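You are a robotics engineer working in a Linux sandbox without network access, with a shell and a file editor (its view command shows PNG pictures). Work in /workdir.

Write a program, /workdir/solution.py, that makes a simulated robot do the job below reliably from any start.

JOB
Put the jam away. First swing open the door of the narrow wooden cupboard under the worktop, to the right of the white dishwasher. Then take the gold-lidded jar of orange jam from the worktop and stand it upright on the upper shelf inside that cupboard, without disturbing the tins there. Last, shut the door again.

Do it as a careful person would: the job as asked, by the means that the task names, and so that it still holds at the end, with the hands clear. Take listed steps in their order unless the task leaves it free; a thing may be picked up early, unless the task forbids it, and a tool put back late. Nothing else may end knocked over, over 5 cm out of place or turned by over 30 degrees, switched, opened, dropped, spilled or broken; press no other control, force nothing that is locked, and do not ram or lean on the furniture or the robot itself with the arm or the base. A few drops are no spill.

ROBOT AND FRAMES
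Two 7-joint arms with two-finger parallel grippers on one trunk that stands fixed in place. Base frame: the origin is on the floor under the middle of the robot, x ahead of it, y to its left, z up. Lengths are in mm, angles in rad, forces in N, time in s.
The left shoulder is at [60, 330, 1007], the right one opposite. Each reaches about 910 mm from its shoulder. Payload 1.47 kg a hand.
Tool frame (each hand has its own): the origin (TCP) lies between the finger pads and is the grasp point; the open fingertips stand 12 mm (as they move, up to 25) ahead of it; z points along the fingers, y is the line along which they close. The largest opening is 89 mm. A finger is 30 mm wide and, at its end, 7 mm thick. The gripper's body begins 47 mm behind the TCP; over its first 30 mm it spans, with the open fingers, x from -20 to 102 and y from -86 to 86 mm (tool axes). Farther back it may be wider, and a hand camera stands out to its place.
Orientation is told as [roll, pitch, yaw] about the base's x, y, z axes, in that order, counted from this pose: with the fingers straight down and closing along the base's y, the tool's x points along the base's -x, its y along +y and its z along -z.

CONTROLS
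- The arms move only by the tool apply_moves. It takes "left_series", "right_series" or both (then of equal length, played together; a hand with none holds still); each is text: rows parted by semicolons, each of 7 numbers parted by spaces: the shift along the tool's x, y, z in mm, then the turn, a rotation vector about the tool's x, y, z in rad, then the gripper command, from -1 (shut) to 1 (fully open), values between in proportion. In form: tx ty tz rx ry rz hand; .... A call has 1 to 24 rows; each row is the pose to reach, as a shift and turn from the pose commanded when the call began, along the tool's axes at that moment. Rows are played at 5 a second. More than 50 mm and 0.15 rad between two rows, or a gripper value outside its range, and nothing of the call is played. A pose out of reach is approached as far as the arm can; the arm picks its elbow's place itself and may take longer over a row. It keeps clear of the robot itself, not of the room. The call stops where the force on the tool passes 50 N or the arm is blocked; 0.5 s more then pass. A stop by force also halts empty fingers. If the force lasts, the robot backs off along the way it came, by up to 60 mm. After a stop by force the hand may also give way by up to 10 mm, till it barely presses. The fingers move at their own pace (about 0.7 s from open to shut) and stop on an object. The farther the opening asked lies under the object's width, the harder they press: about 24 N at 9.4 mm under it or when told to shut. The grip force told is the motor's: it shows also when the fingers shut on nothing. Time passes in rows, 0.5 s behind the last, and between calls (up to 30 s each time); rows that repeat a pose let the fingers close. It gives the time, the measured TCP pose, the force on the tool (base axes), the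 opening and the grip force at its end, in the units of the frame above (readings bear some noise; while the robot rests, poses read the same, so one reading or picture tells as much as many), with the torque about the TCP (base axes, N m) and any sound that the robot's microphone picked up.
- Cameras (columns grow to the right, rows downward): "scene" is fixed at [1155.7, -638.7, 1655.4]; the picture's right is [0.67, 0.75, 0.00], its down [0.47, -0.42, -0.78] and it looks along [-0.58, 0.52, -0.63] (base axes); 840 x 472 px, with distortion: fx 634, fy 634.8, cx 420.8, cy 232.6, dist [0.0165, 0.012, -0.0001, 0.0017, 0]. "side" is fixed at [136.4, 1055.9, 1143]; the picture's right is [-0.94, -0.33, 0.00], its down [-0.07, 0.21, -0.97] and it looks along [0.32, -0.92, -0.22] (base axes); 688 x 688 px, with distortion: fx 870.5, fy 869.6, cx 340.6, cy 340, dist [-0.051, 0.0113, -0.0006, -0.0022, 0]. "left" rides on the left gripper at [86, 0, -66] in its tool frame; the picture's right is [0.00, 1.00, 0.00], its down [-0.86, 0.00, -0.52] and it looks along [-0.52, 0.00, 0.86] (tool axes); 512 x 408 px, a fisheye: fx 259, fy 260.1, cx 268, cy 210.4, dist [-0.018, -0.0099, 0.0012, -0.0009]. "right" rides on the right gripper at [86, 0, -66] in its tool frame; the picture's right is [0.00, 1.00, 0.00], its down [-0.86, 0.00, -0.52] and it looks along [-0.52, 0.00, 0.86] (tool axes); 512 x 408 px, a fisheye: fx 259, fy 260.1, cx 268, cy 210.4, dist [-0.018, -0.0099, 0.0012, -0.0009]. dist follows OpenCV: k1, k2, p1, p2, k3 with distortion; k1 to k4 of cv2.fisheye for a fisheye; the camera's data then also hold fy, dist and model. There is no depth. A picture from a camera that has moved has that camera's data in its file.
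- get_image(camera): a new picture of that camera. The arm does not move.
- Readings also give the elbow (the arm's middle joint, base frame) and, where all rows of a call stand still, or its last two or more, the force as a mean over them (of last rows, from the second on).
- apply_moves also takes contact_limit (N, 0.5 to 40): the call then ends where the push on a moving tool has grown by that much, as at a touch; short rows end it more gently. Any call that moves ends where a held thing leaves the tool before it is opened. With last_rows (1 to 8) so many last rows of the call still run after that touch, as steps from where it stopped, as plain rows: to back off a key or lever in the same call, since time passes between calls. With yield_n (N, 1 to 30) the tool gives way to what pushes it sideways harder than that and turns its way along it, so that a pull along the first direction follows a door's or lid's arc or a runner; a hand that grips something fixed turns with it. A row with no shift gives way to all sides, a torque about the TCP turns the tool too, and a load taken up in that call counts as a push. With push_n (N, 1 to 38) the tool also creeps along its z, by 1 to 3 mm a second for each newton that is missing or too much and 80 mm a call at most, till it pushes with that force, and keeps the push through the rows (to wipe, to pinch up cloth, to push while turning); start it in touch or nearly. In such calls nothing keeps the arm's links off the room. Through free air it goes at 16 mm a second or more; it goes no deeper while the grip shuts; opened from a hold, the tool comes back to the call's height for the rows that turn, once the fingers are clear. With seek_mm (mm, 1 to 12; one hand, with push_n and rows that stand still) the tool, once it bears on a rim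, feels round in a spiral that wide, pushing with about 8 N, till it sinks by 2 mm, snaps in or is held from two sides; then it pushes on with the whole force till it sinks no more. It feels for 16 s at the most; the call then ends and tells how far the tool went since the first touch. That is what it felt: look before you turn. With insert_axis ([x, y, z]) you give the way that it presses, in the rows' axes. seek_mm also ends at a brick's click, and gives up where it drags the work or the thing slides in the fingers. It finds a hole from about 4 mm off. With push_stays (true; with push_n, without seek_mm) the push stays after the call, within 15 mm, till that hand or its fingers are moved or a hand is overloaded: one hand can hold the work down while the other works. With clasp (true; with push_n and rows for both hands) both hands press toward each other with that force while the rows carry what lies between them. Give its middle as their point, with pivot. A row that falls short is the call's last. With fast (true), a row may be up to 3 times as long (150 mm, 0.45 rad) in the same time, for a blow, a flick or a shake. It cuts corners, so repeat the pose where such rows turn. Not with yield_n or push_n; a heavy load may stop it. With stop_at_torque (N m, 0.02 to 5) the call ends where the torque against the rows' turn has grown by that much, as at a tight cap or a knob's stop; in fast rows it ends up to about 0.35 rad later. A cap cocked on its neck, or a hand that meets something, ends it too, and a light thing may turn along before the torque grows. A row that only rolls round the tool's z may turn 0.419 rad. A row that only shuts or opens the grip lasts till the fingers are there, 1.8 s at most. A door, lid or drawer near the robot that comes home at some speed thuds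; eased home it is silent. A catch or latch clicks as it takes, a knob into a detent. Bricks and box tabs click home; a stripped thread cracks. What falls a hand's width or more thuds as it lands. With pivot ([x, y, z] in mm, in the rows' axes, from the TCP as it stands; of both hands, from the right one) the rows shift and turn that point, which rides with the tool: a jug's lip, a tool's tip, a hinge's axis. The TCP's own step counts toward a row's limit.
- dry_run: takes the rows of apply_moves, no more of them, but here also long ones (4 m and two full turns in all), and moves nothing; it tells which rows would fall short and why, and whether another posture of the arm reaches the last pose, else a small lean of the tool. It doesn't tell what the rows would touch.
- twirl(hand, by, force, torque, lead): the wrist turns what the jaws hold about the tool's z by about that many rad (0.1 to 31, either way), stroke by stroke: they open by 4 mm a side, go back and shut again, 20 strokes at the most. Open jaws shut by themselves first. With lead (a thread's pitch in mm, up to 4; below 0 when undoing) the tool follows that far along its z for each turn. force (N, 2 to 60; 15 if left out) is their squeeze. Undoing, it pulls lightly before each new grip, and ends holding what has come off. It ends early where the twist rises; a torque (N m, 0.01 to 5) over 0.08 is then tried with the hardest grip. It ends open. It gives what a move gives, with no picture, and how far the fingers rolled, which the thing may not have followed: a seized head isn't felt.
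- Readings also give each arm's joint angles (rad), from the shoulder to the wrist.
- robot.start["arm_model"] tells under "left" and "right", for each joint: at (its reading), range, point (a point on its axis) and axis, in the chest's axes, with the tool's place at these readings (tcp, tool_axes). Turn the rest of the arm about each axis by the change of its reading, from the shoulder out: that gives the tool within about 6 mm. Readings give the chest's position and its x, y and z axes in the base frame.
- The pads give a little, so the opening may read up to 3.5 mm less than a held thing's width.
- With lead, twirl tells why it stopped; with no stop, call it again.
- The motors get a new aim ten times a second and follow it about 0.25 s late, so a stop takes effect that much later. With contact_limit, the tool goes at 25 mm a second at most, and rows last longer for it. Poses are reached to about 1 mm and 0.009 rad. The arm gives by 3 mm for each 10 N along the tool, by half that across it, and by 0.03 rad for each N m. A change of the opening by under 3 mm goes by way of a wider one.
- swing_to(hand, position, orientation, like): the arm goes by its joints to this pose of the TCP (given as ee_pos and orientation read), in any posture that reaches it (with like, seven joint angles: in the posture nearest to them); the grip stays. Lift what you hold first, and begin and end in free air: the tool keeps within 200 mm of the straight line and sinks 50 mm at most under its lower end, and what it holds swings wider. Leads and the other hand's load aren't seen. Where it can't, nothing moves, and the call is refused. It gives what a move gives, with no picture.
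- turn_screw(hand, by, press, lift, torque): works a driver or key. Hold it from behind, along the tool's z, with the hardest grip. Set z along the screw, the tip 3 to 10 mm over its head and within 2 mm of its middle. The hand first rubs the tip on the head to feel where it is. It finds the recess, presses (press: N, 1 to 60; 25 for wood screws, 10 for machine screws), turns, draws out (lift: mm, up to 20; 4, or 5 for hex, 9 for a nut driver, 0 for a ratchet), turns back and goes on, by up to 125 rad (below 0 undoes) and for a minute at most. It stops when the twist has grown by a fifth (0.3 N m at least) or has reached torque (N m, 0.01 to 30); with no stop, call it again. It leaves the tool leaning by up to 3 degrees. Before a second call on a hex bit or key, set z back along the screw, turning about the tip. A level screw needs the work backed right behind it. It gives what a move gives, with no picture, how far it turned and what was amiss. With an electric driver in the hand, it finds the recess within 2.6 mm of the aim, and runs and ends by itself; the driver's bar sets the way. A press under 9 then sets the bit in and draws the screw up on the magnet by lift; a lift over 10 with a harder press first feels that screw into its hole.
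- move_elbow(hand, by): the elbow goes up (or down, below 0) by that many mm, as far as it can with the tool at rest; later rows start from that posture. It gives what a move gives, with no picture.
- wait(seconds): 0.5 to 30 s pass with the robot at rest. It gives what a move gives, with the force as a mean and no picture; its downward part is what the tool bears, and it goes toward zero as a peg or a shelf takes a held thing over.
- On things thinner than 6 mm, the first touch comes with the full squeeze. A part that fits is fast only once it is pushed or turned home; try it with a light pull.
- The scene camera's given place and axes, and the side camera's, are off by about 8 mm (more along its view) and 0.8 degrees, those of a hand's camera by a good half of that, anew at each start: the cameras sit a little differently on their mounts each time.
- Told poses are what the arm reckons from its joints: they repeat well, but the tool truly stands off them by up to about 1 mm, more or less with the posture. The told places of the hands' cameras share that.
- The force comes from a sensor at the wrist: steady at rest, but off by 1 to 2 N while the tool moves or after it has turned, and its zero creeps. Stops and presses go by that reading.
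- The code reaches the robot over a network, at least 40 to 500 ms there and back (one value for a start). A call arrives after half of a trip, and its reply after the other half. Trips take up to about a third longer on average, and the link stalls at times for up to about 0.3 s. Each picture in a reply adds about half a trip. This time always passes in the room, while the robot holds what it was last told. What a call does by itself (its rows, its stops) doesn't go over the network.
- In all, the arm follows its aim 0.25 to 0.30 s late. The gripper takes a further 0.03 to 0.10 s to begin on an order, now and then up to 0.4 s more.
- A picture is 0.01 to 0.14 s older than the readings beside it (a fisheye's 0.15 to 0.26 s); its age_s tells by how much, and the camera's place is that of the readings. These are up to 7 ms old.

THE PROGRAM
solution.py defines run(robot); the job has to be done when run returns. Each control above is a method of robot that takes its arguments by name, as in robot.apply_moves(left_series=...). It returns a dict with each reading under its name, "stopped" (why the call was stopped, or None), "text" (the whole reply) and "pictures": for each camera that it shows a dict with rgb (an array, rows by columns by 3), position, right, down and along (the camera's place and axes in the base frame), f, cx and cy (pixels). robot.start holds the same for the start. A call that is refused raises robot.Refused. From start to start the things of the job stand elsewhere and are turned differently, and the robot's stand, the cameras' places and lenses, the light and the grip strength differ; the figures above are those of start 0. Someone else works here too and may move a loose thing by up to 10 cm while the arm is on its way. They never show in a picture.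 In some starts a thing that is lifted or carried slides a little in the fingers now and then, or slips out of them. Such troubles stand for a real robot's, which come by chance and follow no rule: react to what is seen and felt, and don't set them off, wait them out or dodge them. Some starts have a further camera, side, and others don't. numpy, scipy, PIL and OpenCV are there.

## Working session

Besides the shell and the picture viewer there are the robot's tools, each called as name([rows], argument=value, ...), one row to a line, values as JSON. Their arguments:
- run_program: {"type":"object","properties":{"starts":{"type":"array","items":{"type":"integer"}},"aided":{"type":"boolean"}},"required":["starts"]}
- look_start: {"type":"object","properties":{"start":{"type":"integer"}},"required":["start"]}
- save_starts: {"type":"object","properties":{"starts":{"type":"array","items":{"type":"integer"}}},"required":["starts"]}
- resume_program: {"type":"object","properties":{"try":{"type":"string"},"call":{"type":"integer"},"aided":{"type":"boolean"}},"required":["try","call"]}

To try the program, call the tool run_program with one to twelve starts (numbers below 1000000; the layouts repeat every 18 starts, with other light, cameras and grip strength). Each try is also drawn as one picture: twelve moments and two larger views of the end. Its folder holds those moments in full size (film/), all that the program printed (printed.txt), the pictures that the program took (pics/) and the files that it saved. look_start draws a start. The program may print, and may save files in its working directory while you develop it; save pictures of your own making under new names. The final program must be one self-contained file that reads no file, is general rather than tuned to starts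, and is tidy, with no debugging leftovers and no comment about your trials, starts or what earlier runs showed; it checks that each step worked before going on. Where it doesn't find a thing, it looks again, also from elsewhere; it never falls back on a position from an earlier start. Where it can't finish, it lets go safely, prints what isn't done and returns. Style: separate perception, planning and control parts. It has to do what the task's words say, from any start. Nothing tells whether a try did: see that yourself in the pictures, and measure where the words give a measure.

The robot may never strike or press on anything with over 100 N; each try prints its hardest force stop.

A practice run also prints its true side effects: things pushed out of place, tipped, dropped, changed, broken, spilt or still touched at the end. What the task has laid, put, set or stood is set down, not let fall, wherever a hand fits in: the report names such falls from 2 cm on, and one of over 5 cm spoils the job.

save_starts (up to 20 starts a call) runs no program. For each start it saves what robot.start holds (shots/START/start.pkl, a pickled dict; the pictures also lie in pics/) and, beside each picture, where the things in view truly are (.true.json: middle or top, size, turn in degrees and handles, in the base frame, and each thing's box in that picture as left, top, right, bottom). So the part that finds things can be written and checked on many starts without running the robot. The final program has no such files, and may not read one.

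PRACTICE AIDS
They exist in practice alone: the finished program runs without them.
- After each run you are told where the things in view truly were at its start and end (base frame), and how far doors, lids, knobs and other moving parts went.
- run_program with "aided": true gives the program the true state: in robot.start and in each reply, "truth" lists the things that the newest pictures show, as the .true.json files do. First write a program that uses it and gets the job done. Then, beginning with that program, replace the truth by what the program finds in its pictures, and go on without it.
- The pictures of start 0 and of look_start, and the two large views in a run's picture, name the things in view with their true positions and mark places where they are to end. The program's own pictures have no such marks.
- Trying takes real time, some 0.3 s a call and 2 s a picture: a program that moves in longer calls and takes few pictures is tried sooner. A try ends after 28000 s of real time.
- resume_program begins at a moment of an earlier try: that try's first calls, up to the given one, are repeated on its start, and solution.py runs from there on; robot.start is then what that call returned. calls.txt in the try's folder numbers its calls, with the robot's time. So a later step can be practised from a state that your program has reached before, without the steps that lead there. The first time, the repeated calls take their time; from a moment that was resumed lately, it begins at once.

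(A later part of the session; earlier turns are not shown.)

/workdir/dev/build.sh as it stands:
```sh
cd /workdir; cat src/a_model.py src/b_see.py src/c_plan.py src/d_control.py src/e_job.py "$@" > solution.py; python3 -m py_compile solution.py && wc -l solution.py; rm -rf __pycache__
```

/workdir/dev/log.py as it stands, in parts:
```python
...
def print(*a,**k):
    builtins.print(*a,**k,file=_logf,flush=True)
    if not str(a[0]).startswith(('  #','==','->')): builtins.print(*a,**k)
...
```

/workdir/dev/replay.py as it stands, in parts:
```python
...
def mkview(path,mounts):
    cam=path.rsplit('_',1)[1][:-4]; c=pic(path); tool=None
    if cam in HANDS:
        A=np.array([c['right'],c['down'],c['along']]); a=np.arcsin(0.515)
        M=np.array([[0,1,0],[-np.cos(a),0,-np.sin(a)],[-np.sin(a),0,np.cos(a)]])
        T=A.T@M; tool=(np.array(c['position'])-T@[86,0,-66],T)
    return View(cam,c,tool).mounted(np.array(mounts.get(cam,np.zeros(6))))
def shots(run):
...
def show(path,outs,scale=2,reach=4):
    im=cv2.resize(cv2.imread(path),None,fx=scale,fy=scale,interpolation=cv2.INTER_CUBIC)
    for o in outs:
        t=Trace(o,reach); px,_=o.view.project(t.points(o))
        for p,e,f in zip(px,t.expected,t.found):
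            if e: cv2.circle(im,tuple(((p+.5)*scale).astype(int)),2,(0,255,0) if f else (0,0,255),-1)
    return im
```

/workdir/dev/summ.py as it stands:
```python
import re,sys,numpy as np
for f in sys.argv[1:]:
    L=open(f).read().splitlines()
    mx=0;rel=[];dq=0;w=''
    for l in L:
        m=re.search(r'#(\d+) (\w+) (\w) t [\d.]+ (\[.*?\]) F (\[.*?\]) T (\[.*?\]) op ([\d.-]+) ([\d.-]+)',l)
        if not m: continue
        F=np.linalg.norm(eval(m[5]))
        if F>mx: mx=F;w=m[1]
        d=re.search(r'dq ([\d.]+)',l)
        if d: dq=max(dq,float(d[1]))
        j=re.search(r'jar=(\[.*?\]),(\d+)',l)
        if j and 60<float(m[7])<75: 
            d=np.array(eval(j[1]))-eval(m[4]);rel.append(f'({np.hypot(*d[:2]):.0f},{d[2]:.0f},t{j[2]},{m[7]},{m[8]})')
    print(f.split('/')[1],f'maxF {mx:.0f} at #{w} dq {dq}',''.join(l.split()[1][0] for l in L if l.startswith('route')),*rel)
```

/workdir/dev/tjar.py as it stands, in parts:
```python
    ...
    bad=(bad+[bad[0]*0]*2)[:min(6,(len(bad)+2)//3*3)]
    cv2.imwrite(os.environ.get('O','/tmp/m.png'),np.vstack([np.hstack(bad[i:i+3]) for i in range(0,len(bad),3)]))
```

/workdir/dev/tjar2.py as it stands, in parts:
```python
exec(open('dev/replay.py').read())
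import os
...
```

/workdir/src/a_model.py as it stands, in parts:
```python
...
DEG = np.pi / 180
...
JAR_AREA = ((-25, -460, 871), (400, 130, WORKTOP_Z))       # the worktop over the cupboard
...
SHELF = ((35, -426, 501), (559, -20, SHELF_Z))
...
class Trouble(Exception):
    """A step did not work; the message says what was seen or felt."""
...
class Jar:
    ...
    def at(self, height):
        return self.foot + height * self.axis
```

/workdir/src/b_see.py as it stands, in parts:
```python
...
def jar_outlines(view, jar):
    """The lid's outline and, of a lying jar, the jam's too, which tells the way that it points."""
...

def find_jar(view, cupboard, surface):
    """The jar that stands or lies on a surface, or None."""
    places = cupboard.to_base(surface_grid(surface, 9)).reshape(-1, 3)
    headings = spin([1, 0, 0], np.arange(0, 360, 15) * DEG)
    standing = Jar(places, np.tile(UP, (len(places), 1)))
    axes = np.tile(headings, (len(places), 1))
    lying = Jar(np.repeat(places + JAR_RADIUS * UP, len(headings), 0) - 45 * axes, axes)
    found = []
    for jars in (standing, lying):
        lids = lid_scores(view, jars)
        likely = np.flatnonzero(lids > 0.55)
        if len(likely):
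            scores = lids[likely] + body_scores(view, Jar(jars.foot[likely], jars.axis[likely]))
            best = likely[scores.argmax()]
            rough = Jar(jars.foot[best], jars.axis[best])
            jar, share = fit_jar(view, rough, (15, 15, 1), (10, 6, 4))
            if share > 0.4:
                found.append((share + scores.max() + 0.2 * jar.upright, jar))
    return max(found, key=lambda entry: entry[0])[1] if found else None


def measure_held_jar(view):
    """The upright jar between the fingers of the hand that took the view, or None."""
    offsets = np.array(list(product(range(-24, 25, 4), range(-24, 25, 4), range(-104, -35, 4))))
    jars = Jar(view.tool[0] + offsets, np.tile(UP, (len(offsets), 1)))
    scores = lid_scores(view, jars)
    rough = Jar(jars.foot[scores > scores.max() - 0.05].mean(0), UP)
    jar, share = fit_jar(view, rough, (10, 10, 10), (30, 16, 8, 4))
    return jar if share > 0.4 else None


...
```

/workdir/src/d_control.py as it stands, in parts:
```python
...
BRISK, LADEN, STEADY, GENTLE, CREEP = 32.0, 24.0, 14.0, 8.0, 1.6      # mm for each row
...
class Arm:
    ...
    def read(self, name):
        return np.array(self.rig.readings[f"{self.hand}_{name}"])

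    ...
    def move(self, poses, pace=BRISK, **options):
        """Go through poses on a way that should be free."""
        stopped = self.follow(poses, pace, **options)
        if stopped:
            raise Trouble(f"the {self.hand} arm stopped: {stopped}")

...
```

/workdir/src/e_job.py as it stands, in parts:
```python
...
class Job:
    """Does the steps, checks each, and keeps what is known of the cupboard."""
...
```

```bash
cd /workdir && tail -22 runs/015_start12/log.txt | cut -c1-330; echo; grep -n -A60 'laid down' runs/015_start8/log.txt | grep -v swing | cut -c1-230
```

```text
  #78 apply r t 162.2 [546.9, -415.1, 952.4] F [-0.9, 5.8, 1.6] T [-0.17, 0.14, -0.64] op 88.7 0.1 q [ 0.35 -0.19 -0.39  2.6  -2.31  0.68  2.54]    door=95.2 jar=[553.0, -416.0, 951.0],0
  #79 apply r t 163.8 [546.0, -414.7, 952.8] F [0.2, 8.0, 1.4] T [-0.19, 0.13, -0.64] op 69.2 27.7 q [ 0.35 -0.19 -0.39  2.6  -2.31  0.68  2.54]    door=95.2 jar=[552.0, -418.0, 952.0],0
  #80 apply r t 165.6 [546.3, -415.2, 1000.1] F [-0.4, 5.4, -3.8] T [-0.14, 0.18, -0.62] op 69.2 27.1 q [ 0.32 -0.31 -0.38  2.58 -2.18  0.62  2.34]    door=95.2 jar=[552.0, -419.0, 999.0],0
  #81 get_image right  door=95.2 jar=[552.0, -419.0, 999.0],0
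-> jar_offset [-1.37 -1.67  1.62]
-> allows True
  #82 apply r t 169.9 [654.0, -392.5, 1016.6] F [-1.0, 5.9, -4.1] T [-0.84, -0.14, -0.2] op 69.2 27.6 q [ 0.2   0.23 -0.3   1.7  -0.05  0.97  0.46]    door=95.2 jar=[656.0, -394.0, 1010.0],54
  #83 apply r t 173.7 [656.3, -395.8, 961.0] F [-0.6, 4.6, -4.5] T [-0.72, -0.13, 0.06] op 69.2 27.8 q [-0.06  0.69 -0.27  1.09  0.42  1.63  0.78]    door=95.2 jar=[655.0, -395.0, 954.0],90
  #84 apply r t 177.3 [656.5, -396.0, 942.3] F [-0.1, 0.2, -4.4] T [-0.04, -0.03, -0.01] op 69.2 28.4 q [-0.05  0.7  -0.27  1.13  0.42  1.58  0.77]  stopped in row 15 (right hand): the force on the tool changed by as much as was asked; the commanded pose now lies on the row's line, as far along as the tool got  door=95.2 jar=[65
  #85 apply r t 178.1 [656.4, -396.2, 942.2] F [1.0, 1.1, -1.9] T [0.1, 0.05, -0.03] op 69.2 28.2 q [-0.06  0.7  -0.27  1.13  0.43  1.58  0.77]    door=95.2 jar=[656.0, -395.0, 935.0],90
  #86 apply r t 179.1 [656.5, -396.1, 941.1] F [-0.3, 0.4, -0.2] T [-0.04, -0.02, 0.0] op 88.7 0.0 q [-0.06  0.7  -0.27  1.14  0.43  1.58  0.77]    door=95.2 jar=[656.0, -395.0, 935.0],90
Backing off: laid down.
== back_off
  #87 apply r t 180.0 [656.4, -396.1, 941.1] F [0.0, 0.6, -0.2] T [-0.07, 0.01, 0.02] op 88.7 0.0 q [-0.06  0.7  -0.27  1.14  0.43  1.58  0.77]    door=95.2 jar=[656.0, -395.0, 935.0],90
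  #88 apply r t 182.6 [666.4, -417.5, 1030.1] F [0.3, 0.1, -0.3] T [0.02, 0.05, 0.01] op 88.7 0.1 q [-0.22  0.96 -0.18  0.41  0.44  2.    0.9 ]   {'right hand out of reach, approached as far as the arm can': 'row 10 (row 10: the arm is stretched; short by 5.0 mm and 0.0 rad)'} door=95.2 jar=[656.0, -395.0, 935.0],90
== back_off
  #89 apply r t 183.7 [665.0, -417.9, 1029.3] F [0.4, 0.1, 0.0] T [-0.01, 0.06, 0.02] op 88.7 0.1 q [-0.23  0.95 -0.15  0.43  0.39  2.    0.9 ]    door=95.2 jar=[656.0, -395.0, 935.0],90
  #90 apply r t 184.5 [664.5, -417.5, 1029.5] F [0.3, -0.5, -0.3] T [0.06, 0.06, 0.02] op 88.7 0.0 q [-0.27  0.92  0.03  0.48  0.25  1.97  0.93]   {'right hand out of reach, approached as far as the arm can': 'row 1 (row 1: the arm is stretched; short by 5.0 mm and 0.0 rad)'} door=95.2 jar=[656.0, -395.0, 935.0],90
== back_off
  #91 apply r t 185.3 [664.7, -416.9, 1029.5] F [-0.1, 0.0, -0.3] T [0.02, 0.0, 0.0] op 88.7 0.1 q [-0.27  0.92  0.03  0.48  0.26  1.97  0.93]    door=95.2 jar=[656.0, -395.0, 935.0],90
  #92 apply r t 186.3 [664.8, -418.0, 1034.2] F [0.2, 0.2, -0.4] T [-0.01, 0.04, 0.01] op 88.7 0.0 q [-0.28  0.95  0.09  0.41  0.21  1.99  0.95]   {'right hand out of reach, approached as far as the arm can': 'row 2 (row 2: the arm is stretched; short by 9.0 mm and 0.0 rad)'} door=95.2 jar=[656.0, -395.0, 935.0],90
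Stopped: the right hand can't get clear.  Not done: standing the jar there, shutting the door.

109:Backing off: laid down.
110-== back_off
111-  #70 apply l t 147.1 [495.8, -123.5, 942.2] F [0.0, 0.0, 0.0] T [0.01, 0.0, 0.0] op 88.8 0.0 q [ 1.44  0.45 -0.59  1.74 -0.29  0.77 -1.92]    door=95.2 jar=[498.0, -117.0, 936.0],90
112-  #71 apply l t 150.6 [460.8, -129.2, 1070.1] F [0.2, 0.0, -0.2] T [0.0, -0.01, 0.0] op 88.8 0.1 q [ 1.49  0.29 -0.56  1.56 -0.34  1.1  -1.95]    door=95.2 jar=[498.0, -117.0, 936.0],90
113-  #72 apply l t 151.4 [461.0, -129.1, 1069.8] F [0.4, 0.0, 0.1] T [0.0, 0.05, 0.01] op 88.8 0.1 q [ 1.49  0.29 -0.56  1.56 -0.34  1.1  -1.95]    door=95.2 jar=[498.0, -117.0, 936.0],90
114-== search_jar
119--> allows True
120-  #77 dry_run left every row is in reach door=95.2 jar=[498.0, -117.0, 936.0],90
121--> bring_arm left 0.5 [ 0.74 -0.5  -0.14  2.36  1.1   0.4  -1.31]
122-  #78 apply l t 159.6 [460.1, 29.8, 1180.0] F [0.7, 0.7, -0.9] T [-0.13, 0.01, -0.09] op 88.8 0.0 q [ 0.74 -0.5  -0.14  2.36  1.1   0.41 -1.32]    door=95.2 jar=[498.0, -117.0, 936.0],90
123-  #79 get_image left  door=95.2 jar=[498.0, -117.0, 936.0],90
124--> find_jar Jar(foot=array([ 548.38, -108.06,  935.29]), axis=array([-0.99, -0.13,  0.  ]))
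125-  #80 apply l t 162.5 [460.1, 29.9, 1180.0] F [0.4, 0.8, -1.1] T [-0.16, -0.03, -0.06] op 88.8 0.0 q [ 0.74 -0.5  -0.14  2.36  1.1   0.41 -1.32]    door=95.2 jar=[498.0, -117.0, 936.0],90
126-== take_jar
131--> allows True
132-  #85 dry_run left every row is in reach door=95.2 jar=[498.0, -117.0, 936.0],90
133--> bring_arm left 6.4 [ 1.83  0.5  -1.14  1.54  0.05  1.04 -2.22]
134-  #86 get_image left  door=95.2 jar=[498.0, -117.0, 936.0],90
135--> find_jar Jar(foot=array([ 549.36, -111.34,  939.41]), axis=array([-0.99, -0.12,  0.  ]))
136-  #87 apply l t 184.5 [494.1, -118.0, 1040.8] F [0.0, 0.0, 0.0] T [0.01, -0.01, 0.0] op 88.8 0.0 q [ 1.77  0.48 -1.04  1.61 -0.03  0.97 -2.16]    door=95.2 jar=[498.0, -117.0, 936.0],90
137-  #88 get_image left  door=95.2 jar=[498.0, -117.0, 936.0],90
138--> find_jar Jar(foot=array([ 549.09, -111.79,  938.56]), axis=array([-0.99, -0.12,  0.  ]))
139-  #89 apply l t 188.1 [494.3, -118.4, 1004.1] F [0.1, -0.3, 0.1] T [0.04, 0.02, 0.01] op 88.8 0.0 q [ 1.78  0.51 -1.03  1.68 -0.    0.88 -2.15]    door=95.2 jar=[498.0, -117.0, 936.0],90
140-  #90 get_image left  door=95.2 jar=[498.0, -117.0, 936.0],90
141--> find_jar Jar(foot=array([ 549.3 , -110.  ,  936.21]), axis=array([-0.99, -0.14,  0.  ]))
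142-  #91 apply l t 191.7 [494.2, -117.7, 942.6] F [0.1, 0.0, 0.0] T [0.0, 0.02, -0.01] op 88.8 0.1 q [ 1.75  0.58 -0.99  1.77  0.04  0.75 -2.11]    door=95.2 jar=[498.0, -117.0, 936.0],90
143-  #92 apply l t 193.7 [494.2, -117.4, 942.9] F [0.1, -0.2, 0.0] T [0.04, 0.01, 0.02] op 70.1 27.8 q [ 1.75  0.58 -0.99  1.77  0.04  0.74 -2.11]    door=95.2 jar=[498.0, -117.0, 935.0],90
144-  #93 apply l t 195.5 [494.3, -117.3, 1006.3] F [0.3, 0.0, -5.3] T [0.0, 0.09, -0.01] op 69.6 26.6 q [ 1.78  0.52 -1.04  1.67  0.01  0.89 -2.14]    door=95.2 jar=[498.0, -117.0, 998.0],90
145-  #94 apply l t 197.3 [494.5, -117.9, 1006.3] F [0.4, -0.1, -5.6] T [0.01, 0.07, 0.01] op 69.6 27.4 q [ 1.61  0.64 -0.97  1.4   0.16  1.21 -1.97]    door=95.2 jar=[497.0, -117.0, 997.0],82
146-  #95 apply l t 199.2 [496.1, -117.6, 1006.2] F [0.3, -0.2, -5.7] T [0.02, 0.08, 0.01] op 69.6 26.6 q [ 1.44  0.73 -0.92  1.17  0.3   1.44 -1.75]    door=95.2 jar=[497.0, -117.0, 997.0],75
147-  #96 apply l t 201.1 [497.8, -117.2, 1006.8] F [0.9, -0.5, -5.9] T [0.04, 0.14, 0.01] op 69.6 27.3 q [ 1.34  0.78 -0.93  1.06  0.47  1.56 -1.5 ]    door=95.2 jar=[498.0, -117.0, 998.0],68
148-  #97 apply l t 202.9 [498.0, -117.2, 1007.1] F [0.6, 0.5, -5.7] T [-0.09, 0.13, 0.0] op 69.6 28.0 q [ 1.33  0.73 -0.93  1.14  0.57  1.52 -1.27]    door=95.2 jar=[498.0, -118.0, 998.0],60
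149-  #98 apply l t 204.5 [498.1, -115.8, 1005.8] F [0.3, 0.7, -5.8] T [-0.11, 0.07, 0.0] op 69.6 27.0 q [ 1.36  0.58 -0.92  1.41  0.74  1.33 -1.41]    door=95.2 jar=[498.0, -120.0, 998.0],44
150-  #99 apply l t 206.2 [499.1, -114.0, 1005.1] F [1.2, 0.0, -5.6] T [-0.01, 0.17, -0.06] op 69.6 27.1 q [ 1.31  0.45 -0.85  1.61  0.95  1.2  -1.59]    door=95.2 jar=[498.0, -120.0, 999.0],28
151-  #100 apply l t 207.8 [498.8, -112.4, 1004.5] F [0.4, 0.0, -5.7] T [-0.01, 0.06, 0.0] op 69.6 27.6 q [ 1.19  0.39 -0.76  1.74  1.22  1.19 -1.83]    door=95.2 jar=[498.0, -120.0, 1000.0],12
152-  #101 apply l t 209.4 [499.6, -111.3, 1004.1] F [0.9, 0.5, -6.0] T [-0.08, 0.09, -0.05] op 69.6 27.2 q [ 1.13  0.41 -0.74  1.8   1.44  1.27 -2.  ]    door=95.2 jar=[498.0, -120.0, 1001.0],0
153-  #102 get_image left  door=95.2 jar=[498.0, -120.0, 1001.0],0
154--> jar_offset [-0.69 -1.94 -0.47]
155-== stand_jar
156-  #103 apply l t 211.5 [474.4, -48.1, 1003.7] F [0.2, 0.4, -6.2] T [-0.1, 0.05, 0.02] op 69.6 27.0 q [ 1.19  0.15 -0.79  2.08  1.36  1.11 -2.04]    door=95.2 jar=[474.0, -57.0, 1001.0],1
157-  #104 apply l t 213.2 [449.2, 17.3, 1003.6] F [0.8, 0.0, -6.3] T [-0.08, 0.07, -0.05] op 69.6 27.1 q [ 1.16 -0.15 -0.78  2.33  1.24  0.91 -2.02]    door=95.2 jar=[450.0, 9.0, 1001.0],0
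158-  #105 apply l t 214.8 [431.4, 64.5, 1003.4] F [0.5, 0.5, -6.3] T [-0.09, 0.06, -0.03] op 69.6 27.1 q [ 1.11 -0.37 -0.77  2.49  1.12  0.77 -1.96]    door=95.2 jar=[433.0, 56.0, 1001.0],0
159-  #106 apply l t 216.6 [431.7, 64.4, 909.4] F [0.3, 0.9, -5.9] T [-0.07, 0.04, 0.0] op 69.6 27.3 q [ 1.2  -0.06 -0.92  2.52  1.46  0.91 -2.35]    door=95.2 jar=[433.0, 56.0, 907.0],0
160-  #107 apply l t 218.4 [431.0, 64.7, 765.0] F [0.5, 0.8, -5.7] T [-0.04, 0.06, -0.03] op 69.6 27.2 q [ 1.04  0.57 -0.78  2.44  1.88  1.31 -2.72]    door=95.2 jar=[432.0, 56.0, 762.0],0
161-  #108 apply l t 220.2 [461.1, 34.6, 661.7] F [0.5, 0.6, -6.1] T [-0.1, 0.04, -0.05] op 69.6 26.9 q [ 0.96  0.88 -0.53  2.3   2.37  1.28 -2.78]    door=95.2 jar=[465.0, 26.0, 659.0],0
162-  #109 apply l t 221.8 [483.5, 11.9, 617.8] F [0.6, 0.9, -6.0] T [-0.08, 0.05, -0.08] op 69.6 26.6 q [ 0.98  1.01 -0.43  2.17  2.66  1.19 -2.76]    door=95.2 jar=[489.0, 4.0, 615.0],0
163-  #110 get_image left  door=95.2 jar=[488.0, 4.0, 615.0],0
164--> jar_offset [ 1.01 -1.38  0.14]
165-  #111 apply l t 223.9 [503.0, -21.8, 609.3] F [0.2, 0.7, -5.7] T [-0.05, 0.03, -0.03] op 69.6 26.8 q [ 0.99  1.06 -0.41  2.04  2.69  1.1  -2.73]    door=95.2 jar=[508.0, -30.0, 607.0],0
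166-  #112 apply l t 225.3 [530.3, -69.6, 598.2] F [0.5, 1.0, -6.5] T [-0.14, 0.01, -0.07] op 69.6 26.6 q [ 0.99  1.15 -0.38  1.82  2.71  0.97 -2.68]    door=95.2 jar=[535.0, -77.0, 595.0],0
167-  #113 apply l t 226.8 [546.6, -96.2, 592.4] F [0.4, 0.8, -6.4] T [-0.12, 0.01, -0.06] op 69.6 27.4 q [ 0.99  1.21 -0.37  1.69  2.71  0.9  -2.64]    door=95.2 jar=[552.0, -104.0, 590.0],0
168-  #114 apply l t 230.3 [545.7, -96.6, 573.2] F [0.6, 0.1, -4.0] T [0.01, 0.03, -0.01] op 69.6 27.4 q [ 0.98  1.27 -0.36  1.64  2.73  0.9  -2.65]  stopped in row 14 (left hand): the force on the tool changed by as much as was a
169-  #115 apply l t 231.1 [545.9, -96.4, 573.1] F [-1.0, -0.4, -2.1] T [-0.06, 0.07, -0.01] op 69.6 27.0 q [ 0.98  1.27 -0.36  1.64  2.72  0.91 -2.65]    door=95.2 jar=[551.0, -104.0, 570.0],0
```

View /workdir/runs/015_start12/film.png

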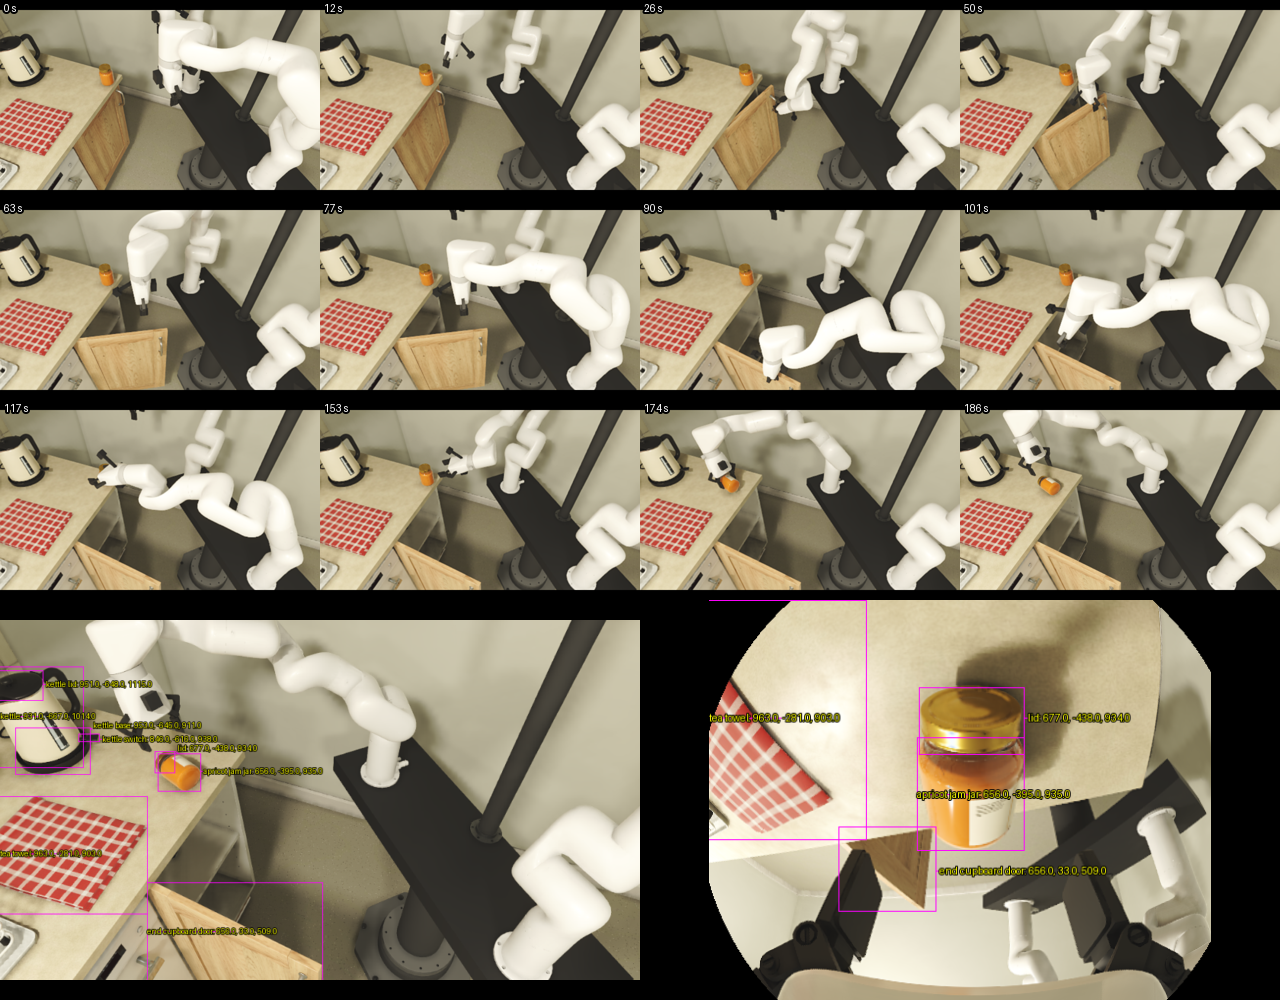

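```bash
cd /workdir && cat > dev/x4.py <<'E'

_stand=Job.stand_jar
def _abort(self,route):
    """Dev only: break off the carry twice, to exercise the way back to the worktop."""
    n=self.broken=getattr(self,'broken',0)+1
    if n>2: return _stand(self,route)
    high,low,mouth=route["carry"]
    self.arm.move([high],STEADY)
    self.arm.move([(high+low)/2] if n==1 else [low,mouth],LADEN)
    raise Trouble('broken off')
Job.stand_jar=_abort
E
sh dev/build.sh dev/log.py dev/x4.py
```

```text
1394 solution.py
```

run_program(starts=[0,8,13,7], aided=true)

```text
start 0: the program ran to its end; ended at 436 s after 203 calls; force stops 0; side effects: none; picture: runs/016_start0/film.png
truly, at the start (base frame, mm): end cupboard door middle [674.0, 51.0, 509.0], turned to 0.0 degrees (shut 0.0, open 108.0); apricot jam jar middle [821.0, -144.0, 951.0], turned 13.0 degrees
truly, at the end (base frame, mm): end cupboard door middle [674.0, 51.0, 509.0], turned to -0.0 degrees (shut 0.0, open 108.0); apricot jam jar middle [762.0, -46.0, 570.0], turned 23.0 degrees; light switch rocker middle [100.0, -784.0, 1193.0], turned to 7.0 degrees (shut -7.0, open 7.0)
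truly, parts that move: end cupboard door turns from 0 (shut) to 108 (open) degrees: 0 at the start, 0 to 95.5 on the way, -0 at the end; light switch rocker turns from -7 (shut) to 7 (open) degrees: 7 at the start, 7 to 7 on the way, 7 at the end; dishwasher start button slides from 0 (shut) to 2 (open) mm: -0 at the start, -0 to -0 on the way, -0 at the end; kettle switch turns from 0 (shut) to 14 (open) degrees: 0 at the start, 0 to 0 on the way, 0 at the end; kettle lid turns from 0 (shut) to 82 (open) degrees: -0 at the start, -0 to -0 on the way, -0 at the end
Backing off: broken off.
Backing off: broken off.
Done: the jar stands on the upper shelf and the door is shut.

start 8: the program ran to its end; ended at 442 s after 234 calls; force stops 0; side effects: none; picture: runs/016_start8/film.png
truly, at the start (base frame, mm): end cupboard door middle [513.0, -16.0, 509.0], turned to 0.0 degrees (shut 0.0, open 108.0); apricot jam jar middle [511.0, -239.0, 951.0], turned 2.0 degrees; lid middle [511.0, -239.0, 999.0], turned 2.0 degrees; kettle switch middle [704.0, -333.0, 938.0], turned to 0.0 degrees (shut 0.0, open 14.0)
truly, at the end (base frame, mm): end cupboard door middle [513.0, -16.0, 509.0], turned to -0.0 degrees (shut 0.0, open 108.0); apricot jam jar middle [511.0, -141.0, 570.0], turned 19.0 degrees
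truly, parts that move: end cupboard door turns from 0 (shut) to 108 (open) degrees: 0 at the start, 0 to 95.3 on the way, -0 at the end; kettle switch turns from 0 (shut) to 14 (open) degrees: 0 at the start, 0 to 0 on the way, 0 at the end; kettle lid turns from 0 (shut) to 82 (open) degrees: -0 at the start, -0 to -0 on the way, -0 at the end; dishwasher start button slides from 0 (shut) to 2 (open) mm: -0 at the start, -0 to -0 on the way, -0 at the end
Backing off: broken off.
Backing off: broken off.
Done: the jar stands on the upper shelf and the door is shut.

start 13: the program ran to its end; ended at 477 s after 227 calls; force stops 0; side effects: none; picture: runs/016_start13/film.png
truly, at the start (base frame, mm): end cupboard door middle [724.0, 1.0, 509.0], turned to 0.0 degrees (shut 0.0, open 108.0); apricot jam jar middle [783.0, -115.0, 951.0], turned 106.0 degrees
truly, at the end (base frame, mm): end cupboard door middle [724.0, 1.0, 509.0], turned to -0.0 degrees (shut 0.0, open 108.0); apricot jam jar middle [798.0, -90.0, 570.0], turned 120.0 degrees
truly, parts that move: end cupboard door turns from 0 (shut) to 108 (open) degrees: 0 at the start, 0 to 95.2 on the way, -0 at the end; dishwasher start button slides from 0 (shut) to 2 (open) mm: -0 at the start, -0 to -0 on the way, -0 at the end; kettle switch turns from 0 (shut) to 14 (open) degrees: 0 at the start, 0 to 0 on the way, 0 at the end; kettle lid turns from 0 (shut) to 82 (open) degrees: -0 at the start, -0 to -0 on the way, -0 at the end
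Backing off: broken off.
Backing off: the right arm stopped: what it holds slipped, and the fingers closed to 61 mm.
Backing off: broken off.
Done: the jar stands on the upper shelf and the door is shut.

start 7: the program ran to its end; ended at 572 s after 298 calls; force stops 0; side effects: none; picture: runs/016_start7/film.png
truly, at the start (base frame, mm): end cupboard door middle [654.0, -299.0, 509.0], turned to 0.0 degrees (shut 0.0, open 108.0); apricot jam jar middle [552.0, -478.0, 951.0], turned 89.0 degrees; lid middle [552.0, -478.0, 999.0], turned 89.0 degrees
truly, at the end (base frame, mm): end cupboard door middle [654.0, -299.0, 509.0], turned to -0.0 degrees (shut 0.0, open 108.0); apricot jam jar middle [635.0, -422.0, 570.0], turned 77.0 degrees
truly, parts that move: end cupboard door turns from 0 (shut) to 108 (open) degrees: 0 at the start, 0 to 95.7 on the way, -0 at the end; dishwasher start button slides from 0 (shut) to 2 (open) mm: -0 at the start, -0 to -0 on the way, -0 at the end; kettle switch turns from 0 (shut) to 14 (open) degrees: 0 at the start, 0 to 0 on the way, 0 at the end; kettle lid turns from 0 (shut) to 82 (open) degrees: -0 at the start, -0 to -0 on the way, -0 at the end
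Backing off: the right arm stopped: what it holds slipped, and the fingers closed to 63 mm.
Backing off: broken off.
Backing off: broken off.
Backing off: the jar is 93 mm from where it was last seen.
Done: the jar stands on the upper shelf and the door is shut.
```

```bash
cd /workdir && for s in 13 7; do grep -B5 -A10 'slipped' runs/016_start$s/log.txt | sed -E 's/ T \[[^]]*\]//; s/ q \[[^]]*\]//; s/stopped in row.*got//' | cut -c1-200; echo; done; grep -B22 -A5 'last seen' runs/016_start7/log.txt | sed -E 's/ T \[[^]]*\]//; s/ q \[[^]]*\]//' | cut -c1-200; python3 dev/summ.py runs/016*/log.txt | cut -c1-60
```

```text
  #91 get_image right  door=94.9 jar=[779.0, -115.0, 951.0],0
-> find_jar Jar(foot=array([ 779.25, -116.69,  899.31]), axis=array([0., 0., 1.]))
  #92 apply r t 207.6 [773.8, -114.2, 954.8] F [0.4, 0.5, -0.3] op 88.9 0.2    door=94.9 jar=[779.0, -115.0, 951.0],0
  #93 apply r t 209.4 [773.7, -113.7, 955.2] F [0.5, 0.5, -0.1] op 71.8 21.1    door=94.9 jar=[779.0, -116.0, 951.0],0
  #94 apply r t 211.9 [773.9, -113.4, 1004.1] F [1.0, 0.9, 1.4] op 60.9 20.8    door=94.9 jar=[777.0, -115.0, 951.0],0
Backing off: the right arm stopped: what it holds slipped, and the fingers closed to 61 mm.
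== back_off
  #95 apply r t 213.3 [773.9, -113.4, 1004.1] F [0.3, 0.1, 1.2] op 60.9 20.5    door=94.9 jar=[777.0, -115.0, 951.0],0
  #96 apply r t 214.2 [773.8, -113.6, 1004.2] F [0.4, 0.0, 3.4] op 60.9 20.7    door=94.9 jar=[777.0, -115.0, 952.0],0
  #97 apply r t 215.3 [773.6, -114.0, 1002.4] F [-0.4, -0.1, -0.1] op 88.9 0.0    door=94.9 jar=[777.0, -115.0, 951.0],0
  #98 apply r t 216.3 [773.6, -113.9, 1002.6] F [-0.3, -0.1, -0.3] op 88.9 0.0    door=94.9 jar=[777.0, -115.0, 951.0],0
  #99 apply r t 220.2 [718.1, -91.1, 1069.0] F [-0.1, -0.1, -0.1] op 88.9 0.1    door=94.9 jar=[777.0, -115.0, 951.0],0
  #100 apply r t 221.1 [718.1, -91.1, 1069.5] F [-0.3, -0.3, 0.1] op 88.9 0.0    door=94.9 jar=[777.0, -115.0, 951.0],0
== search_jar
  #101 swing r t 224.4 [689.2, -44.3, 1121.1] F [0.1, 0.0, 0.2] op 88.9 0.0 dq 0.02   door=94.9 jar=[777.0, -115.0, 951.0],0
  #102 swing r t 225.7 [654.6, -4.8, 1180.3] F [-0.4, 0.3, 0.1] op 88.9 0.1 dq 0.01   door=94.9 jar=[777.0, -115.0, 951.0],0

  #79 get_image right  door=95.2 jar=[552.0, -478.0, 951.0],0
-> find_jar Jar(foot=array([ 553.52, -480.02,  897.63]), axis=array([0., 0., 1.]))
  #80 apply r t 162.8 [548.4, -482.2, 953.5] F [0.1, 0.1, -0.1] op 88.8 0.0    door=95.2 jar=[552.0, -478.0, 951.0],0
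  #81 apply r t 164.4 [548.2, -481.5, 953.7] F [0.9, 2.3, 2.4] op 71.1 26.6    door=95.2 jar=[553.0, -479.0, 951.0],0
  #82 apply r t 166.8 [548.0, -482.0, 1000.5] F [-0.2, 1.2, -2.8] op 62.7 25.7    door=95.2 jar=[553.0, -479.0, 952.0],0
Backing off: the right arm stopped: what it holds slipped, and the fingers closed to 63 mm.
== back_off
  #83 apply r t 168.2 [547.9, -481.9, 1000.5] F [-0.4, 0.6, -0.1] op 62.7 25.0    door=95.2 jar=[553.0, -479.0, 951.0],0
  #84 apply r t 169.1 [548.0, -482.3, 1000.7] F [-1.1, 0.1, 4.5] op 62.7 24.7    door=95.2 jar=[553.0, -479.0, 952.0],0
  #85 apply r t 170.6 [547.9, -482.2, 1000.6] F [0.2, 0.1, -0.3] op 88.8 0.1    door=95.2 jar=[553.0, -479.0, 951.0],0
  #86 apply r t 171.5 [547.9, -482.1, 1000.6] F [-0.1, -0.1, -0.1] op 88.8 0.0    door=95.2 jar=[553.0, -479.0, 951.0],0
  #87 apply r t 174.6 [492.0, -506.2, 1070.4] F [-0.1, -0.1, 0.0] op 88.8 0.0    door=95.2 jar=[553.0, -479.0, 951.0],0
  #88 apply r t 175.5 [492.1, -506.2, 1070.3] F [-0.2, 0.3, -0.1] op 88.8 0.2    door=95.2 jar=[553.0, -479.0, 951.0],0
== search_jar
  #89 swing r t 178.5 [472.8, -491.1, 1189.3] F [0.0, 0.0, -0.2] op 88.8 0.0 dq 0.01   door=95.2 jar=[553.0, -479.0, 951.0],0
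  #90 swing r t 179.9 [464.2, -436.2, 1256.9] F [-0.2, -0.2, -0.3] op 88.8 0.1 dq 0.00   door=95.2 jar=[553.0, -479.0, 951.0],0

== search_jar
  #177 swing r t 353.3 [525.3, -379.6, 1113.6] F [0.3, -0.1, -0.3] op 88.5 0.1 dq 0.18   door=95.2 jar=[548.0, -480.0, 951.0],0
  #178 swing r t 354.7 [531.5, -324.9, 1180.3] F [0.2, -0.3, -0.4] op 88.5 0.0 dq 0.03   door=95.2 jar=[548.0, -480.0, 951.0],0
-> allows True
  #179 dry_run right every row is in reach door=95.2 jar=[548.0, -480.0, 951.0],0
-> bring_arm right 0.5 [ 0.01 -0.15  0.48  2.    1.96 -0.93 -1.51]
  #180 apply r t 356.0 [531.5, -325.2, 1180.0] F [0.4, -0.3, -0.4] op 88.5 0.0    door=95.2 jar=[548.0, -480.0, 951.0],0
  #181 get_image right  door=95.2 jar=[548.0, -480.0, 951.0],0
-> find_jar Jar(foot=array([ 506.62, -486.89,  936.02]), axis=array([ 0.9 , -0.44,  0.  ]))
  #182 apply r t 358.4 [531.5, -325.1, 1180.0] F [0.3, -0.1, -0.2] op 88.5 0.0    door=95.2 jar=[548.0, -480.0, 951.0],0
== take_jar
  #183 swing r t 362.5 [664.9, -302.3, 1248.4] F [0.2, -0.1, 0.1] op 88.5 0.1 dq 0.02   door=95.2 jar=[548.0, -480.0, 951.0],0
  #184 swing r t 364.0 [741.7, -275.2, 1291.1] F [0.5, -0.4, -0.2] op 88.5 0.0 dq 0.02   door=95.2 jar=[548.0, -480.0, 951.0],0
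  #185 swing r t 365.6 [768.1, -268.1, 1271.5] F [0.6, 0.3, -0.3] op 88.5 0.1 dq 0.02   door=95.2 jar=[548.0, -480.0, 951.0],0
  #186 swing r t 367.0 [748.7, -305.9, 1195.0] F [1.0, -0.2, 0.0] op 88.8 0.1 dq 0.02   door=95.2 jar=[548.0, -480.0, 951.0],0
  #187 swing r t 368.5 [677.2, -400.3, 1107.7] F [0.4, -0.1, -0.3] op 88.5 0.1 dq 0.01   door=95.2 jar=[548.0, -480.0, 951.0],0
  #188 swing r t 369.9 [555.4, -511.2, 1070.1] F [-0.1, -0.3, -0.4] op 88.5 0.1 dq 0.01   door=95.2 jar=[548.0, -480.0, 951.0],0
-> allows True
  #189 dry_run right every row is in reach door=95.2 jar=[548.0, -480.0, 951.0],0
-> bring_arm right 11.5 [-0.3   0.58 -0.12  0.91  0.09  2.    0.06]
  #190 get_image right  door=95.2 jar=[548.0, -480.0, 951.0],0
-> find_jar Jar(foot=array([ 546.6 , -481.99,  899.8 ]), axis=array([0., 0., 1.]))
Backing off: the jar is 93 mm from where it was last seen.
== back_off
  #191 apply r t 372.5 [555.4, -510.5, 1070.4] F [0.4, -0.1, -0.6] op 88.5 0.1    door=95.2 jar=[548.0, -480.0, 951.0],0
  #192 apply r t 373.4 [555.4, -510.6, 1070.4] F [0.5, -0.6, -0.1] op 88.5 0.1    door=95.2 jar=[548.0, -480.0, 951.0],0
== search_jar
  #193 swing r t 376.5 [569.5, -515.7, 1114.4] F [0.1, -0.2, -0.2] op 88.5 0.1 dq 0.02   door=95.2 jar=[548.0, -480.0, 951.0],0
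016_start0 maxF 7 at #197 dq 0.26  (7,-3,t0,70.3,23.9) (7,-4
016_start13 maxF 11 at #63 dq 0.09  (5,-5,t0,71.0,20.4) (6,-
016_start7 maxF 8 at #292 dq 0.32  (5,-3,t0,71.1,26.6) (6,-4
016_start8 maxF 8 at #228 dq 0.29  (8,-3,t0,71.3,28.0) (8,-2
```

```bash
cd /workdir && cat > dev/tjar3.py <<'E'
src=open('dev/replay.py').read()
exec(src)
import os,inspect
code=open('src/b_see.py').read()
code=code[code.index('def find_jar'):code.index('def measure_held_jar')].replace("            if share > 0.4:","            DBG.append(f'{\"U\" if jar.upright else \"L\"} lid {lids[best]:.2f} sc {scores.max():.2f} sh {share:.2f}')\n            if share > 0.4:")
exec(code)
seen=set();ims=[]
for run in sys.argv[1:]:
    for s in shots(run):
        if s['use']!='find_jar' or s['jar'] is None: continue
        v=mkview(s['path'],s['mounts']); key=(run,*(v.position/2).round())
        if key in seen: continue
        seen.add(key)
        up=s['tilt']<45; d=np.linalg.norm(v.position-s['jar']); dip=round(np.arcsin((v.position-s['jar'])[2]/d)/DEG)
        if up and (s['phase']!='search_jar' or dip<30): continue
        DBG=[]
        j=find_jar(v,s['cup'],JAR_AREA if s['jar'][2]>800 else SHELF)
        e=999 if j is None else 500 if j.upright!=up else np.linalg.norm((j.at(51)-s['jar'])[:2])
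        print(s['path'][5:],'up' if up else 'lying',round(d),'dip',dip,'err',round(e,1),*DBG,sep=' | ')
        if e>15: ims.append(np.hstack([show(s['path'],[],1.5),show(s['path'],jar_outlines(v,j) if j else [],1.5)]))
if ims: cv2.imwrite('/tmp/m.png',np.vstack(ims[:2]))
E
OMP_NUM_THREADS=1 python3 dev/tjar3.py runs/016* runs/015*
```

```text
016_start0/pics/064_left.png | up | 461 | dip | 36 | err | 0.6 | U lid 1.31 sc 2.46 sh 1.00 | L lid 1.33 sc 2.53 sh 0.57
016_start0/pics/124_right.png | up | 449 | dip | 47 | err | 4.4 | U lid 1.25 sc 2.52 sh 1.00 | L lid 1.33 sc 2.58 sh 0.43
016_start0/pics/160_right.png | up | 414 | dip | 53 | err | 4.6 | U lid 1.14 sc 2.34 sh 0.89 | L lid 1.32 sc 2.40 sh 0.66
016_start13/pics/060_right.png | up | 365 | dip | 65 | err | 2.4 | U lid 1.33 sc 2.32 sh 0.86 | L lid 1.33 sc 2.18 sh 0.49
016_start13/pics/105_right.png | up | 381 | dip | 60 | err | 2.3 | U lid 1.33 sc 2.34 sh 0.87 | L lid 1.33 sc 2.30 sh 0.42
016_start7/pics/081_left.png | up | 421 | dip | 53 | err | 4.8 | U lid 1.33 sc 2.34 sh 1.00 | L lid 1.33 sc 2.19 sh 0.47
016_start7/pics/119_right.png | up | 376 | dip | 63 | err | 2.0 | U lid 0.67 sc 0.98 sh 0.58 | L lid 1.00 sc 0.98 sh 0.10
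016_start7/pics/172_left.png | up | 494 | dip | 44 | err | 7.3 | U lid 1.33 sc 2.20 sh 1.00 | L lid 1.33 sc 2.26 sh 0.48
016_start8/pics/065_left.png | up | 447 | dip | 48 | err | 7.6 | U lid 1.33 sc 2.61 sh 1.00 | L lid 1.33 sc 2.53 sh 0.69
015_start12/pics/078_left.png | up | 384 | dip | 61 | err | 1.8 | U lid 0.92 sc 1.50 sh 0.92 | L lid 1.32 sc 1.68 sh 0.57
015_start8/pics/065_left.png | up | 446 | dip | 48 | err | 7.4 | U lid 1.33 sc 2.62 sh 1.00 | L lid 1.33 sc 2.54 sh 0.66
015_start8/pics/108_left.png | lying | 185 | dip | 53 | err | 0.9 | U lid 0.58 sc 1.81 sh 0.00 | L lid 1.24 sc 2.44 sh 0.74
015_start8/pics/110_left.png | lying | 162 | dip | 47 | err | 1.0 | U lid 0.58 sc 1.55 sh 0.00 | L lid 1.19 sc 2.37 sh 0.65
015_start8/pics/113_left.png | lying | 138 | dip | 36 | err | 0.8 | L lid 1.17 sc 2.10 sh 0.53
```

View /tmp/m.png

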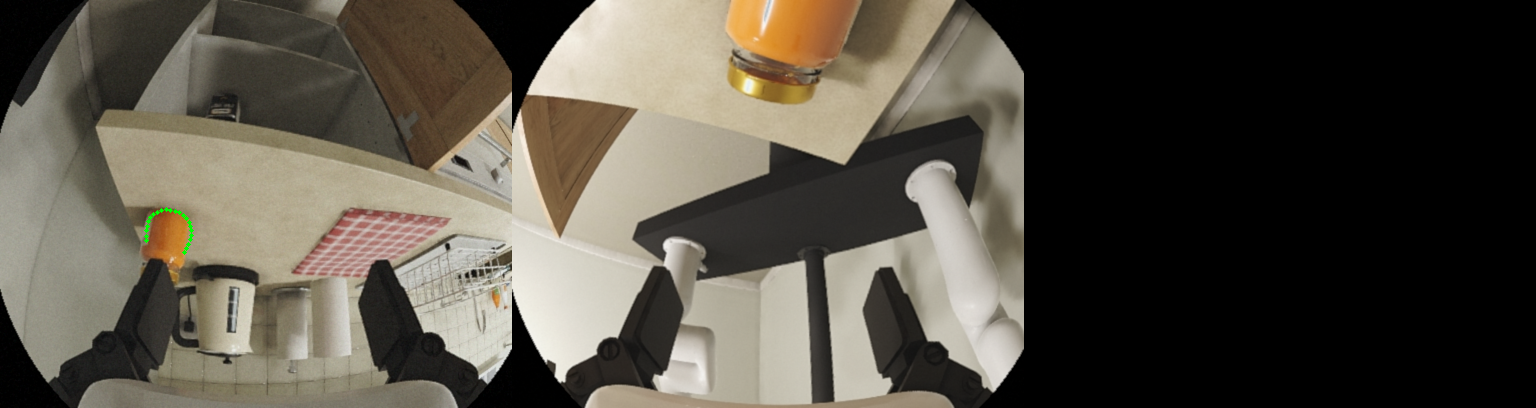

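```bash
cd /workdir && sed -i 's/        if key in seen: continue//' dev/tjar3.py && rm /tmp/m.png && OMP_NUM_THREADS=1 python3 dev/tjar3.py runs/016* runs/015*
```

```text
016_start0/pics/064_left.png | up | 461 | dip | 36 | err | 0.6 | U lid 1.31 sc 2.46 sh 1.00 | L lid 1.33 sc 2.53 sh 0.57
016_start0/pics/124_right.png | up | 449 | dip | 47 | err | 4.4 | U lid 1.25 sc 2.52 sh 1.00 | L lid 1.33 sc 2.58 sh 0.43
016_start0/pics/160_right.png | up | 414 | dip | 53 | err | 4.6 | U lid 1.14 sc 2.34 sh 0.89 | L lid 1.32 sc 2.40 sh 0.66
016_start13/pics/060_right.png | up | 365 | dip | 65 | err | 2.4 | U lid 1.33 sc 2.32 sh 0.86 | L lid 1.33 sc 2.18 sh 0.49
016_start13/pics/105_right.png | up | 381 | dip | 60 | err | 2.3 | U lid 1.33 sc 2.34 sh 0.87 | L lid 1.33 sc 2.30 sh 0.42
016_start13/pics/132_right.png | up | 380 | dip | 60 | err | 2.1 | U lid 1.33 sc 2.40 sh 0.87 | L lid 1.33 sc 2.30 sh 0.40
016_start13/pics/197_right.png | up | 380 | dip | 60 | err | 2.1 | U lid 1.33 sc 2.36 sh 0.93 | L lid 1.33 sc 2.30 sh 0.38
016_start7/pics/081_left.png | up | 421 | dip | 53 | err | 4.8 | U lid 1.33 sc 2.34 sh 1.00 | L lid 1.33 sc 2.19 sh 0.47
016_start7/pics/119_right.png | up | 376 | dip | 63 | err | 2.0 | U lid 0.67 sc 0.98 sh 0.58 | L lid 1.00 sc 0.98 sh 0.10
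016_start7/pics/157_right.png | up | 376 | dip | 64 | err | 999 | L lid 1.00 sc 0.95 sh 0.09
016_start7/pics/172_left.png | up | 494 | dip | 44 | err | 7.3 | U lid 1.33 sc 2.20 sh 1.00 | L lid 1.33 sc 2.26 sh 0.48
016_start7/pics/216_right.png | up | 376 | dip | 64 | err | 500 | L lid 0.75 sc 0.75 sh 0.52
016_start7/pics/236_right.png | up | 376 | dip | 64 | err | 999 | L lid 0.97 sc 0.94 sh 0.10
016_start7/pics/248_left.png | up | 496 | dip | 44 | err | 8.7 | U lid 1.33 sc 2.28 sh 1.00 | L lid 1.24 sc 2.32 sh 0.57
016_start8/pics/065_left.png | up | 447 | dip | 48 | err | 7.6 | U lid 1.33 sc 2.61 sh 1.00 | L lid 1.33 sc 2.53 sh 0.69
016_start8/pics/154_left.png | up | 448 | dip | 48 | err | 8.0 | U lid 1.33 sc 2.62 sh 1.00 | L lid 1.33 sc 2.56 sh 0.64
016_start8/pics/194_left.png | up | 448 | dip | 48 | err | 6.9 | U lid 1.33 sc 2.61 sh 1.00 | L lid 1.33 sc 2.57 sh 0.64
015_start12/pics/078_left.png | up | 384 | dip | 61 | err | 1.8 | U lid 0.92 sc 1.50 sh 0.92 | L lid 1.32 sc 1.68 sh 0.57
015_start8/pics/065_left.png | up | 446 | dip | 48 | err | 7.4 | U lid 1.33 sc 2.62 sh 1.00 | L lid 1.33 sc 2.54 sh 0.66
015_start8/pics/100_left.png | lying | 390 | dip | 63 | err | 2.5 | U lid 0.92 sc 1.62 sh 0.64 | L lid 1.33 sc 2.59 sh 0.76
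015_start8/pics/108_left.png | lying | 185 | dip | 53 | err | 0.9 | U lid 0.58 sc 1.81 sh 0.00 | L lid 1.24 sc 2.44 sh 0.74
015_start8/pics/110_left.png | lying | 162 | dip | 47 | err | 1.0 | U lid 0.58 sc 1.55 sh 0.00 | L lid 1.19 sc 2.37 sh 0.65
015_start8/pics/113_left.png | lying | 138 | dip | 36 | err | 0.8 | L lid 1.17 sc 2.10 sh 0.53
```

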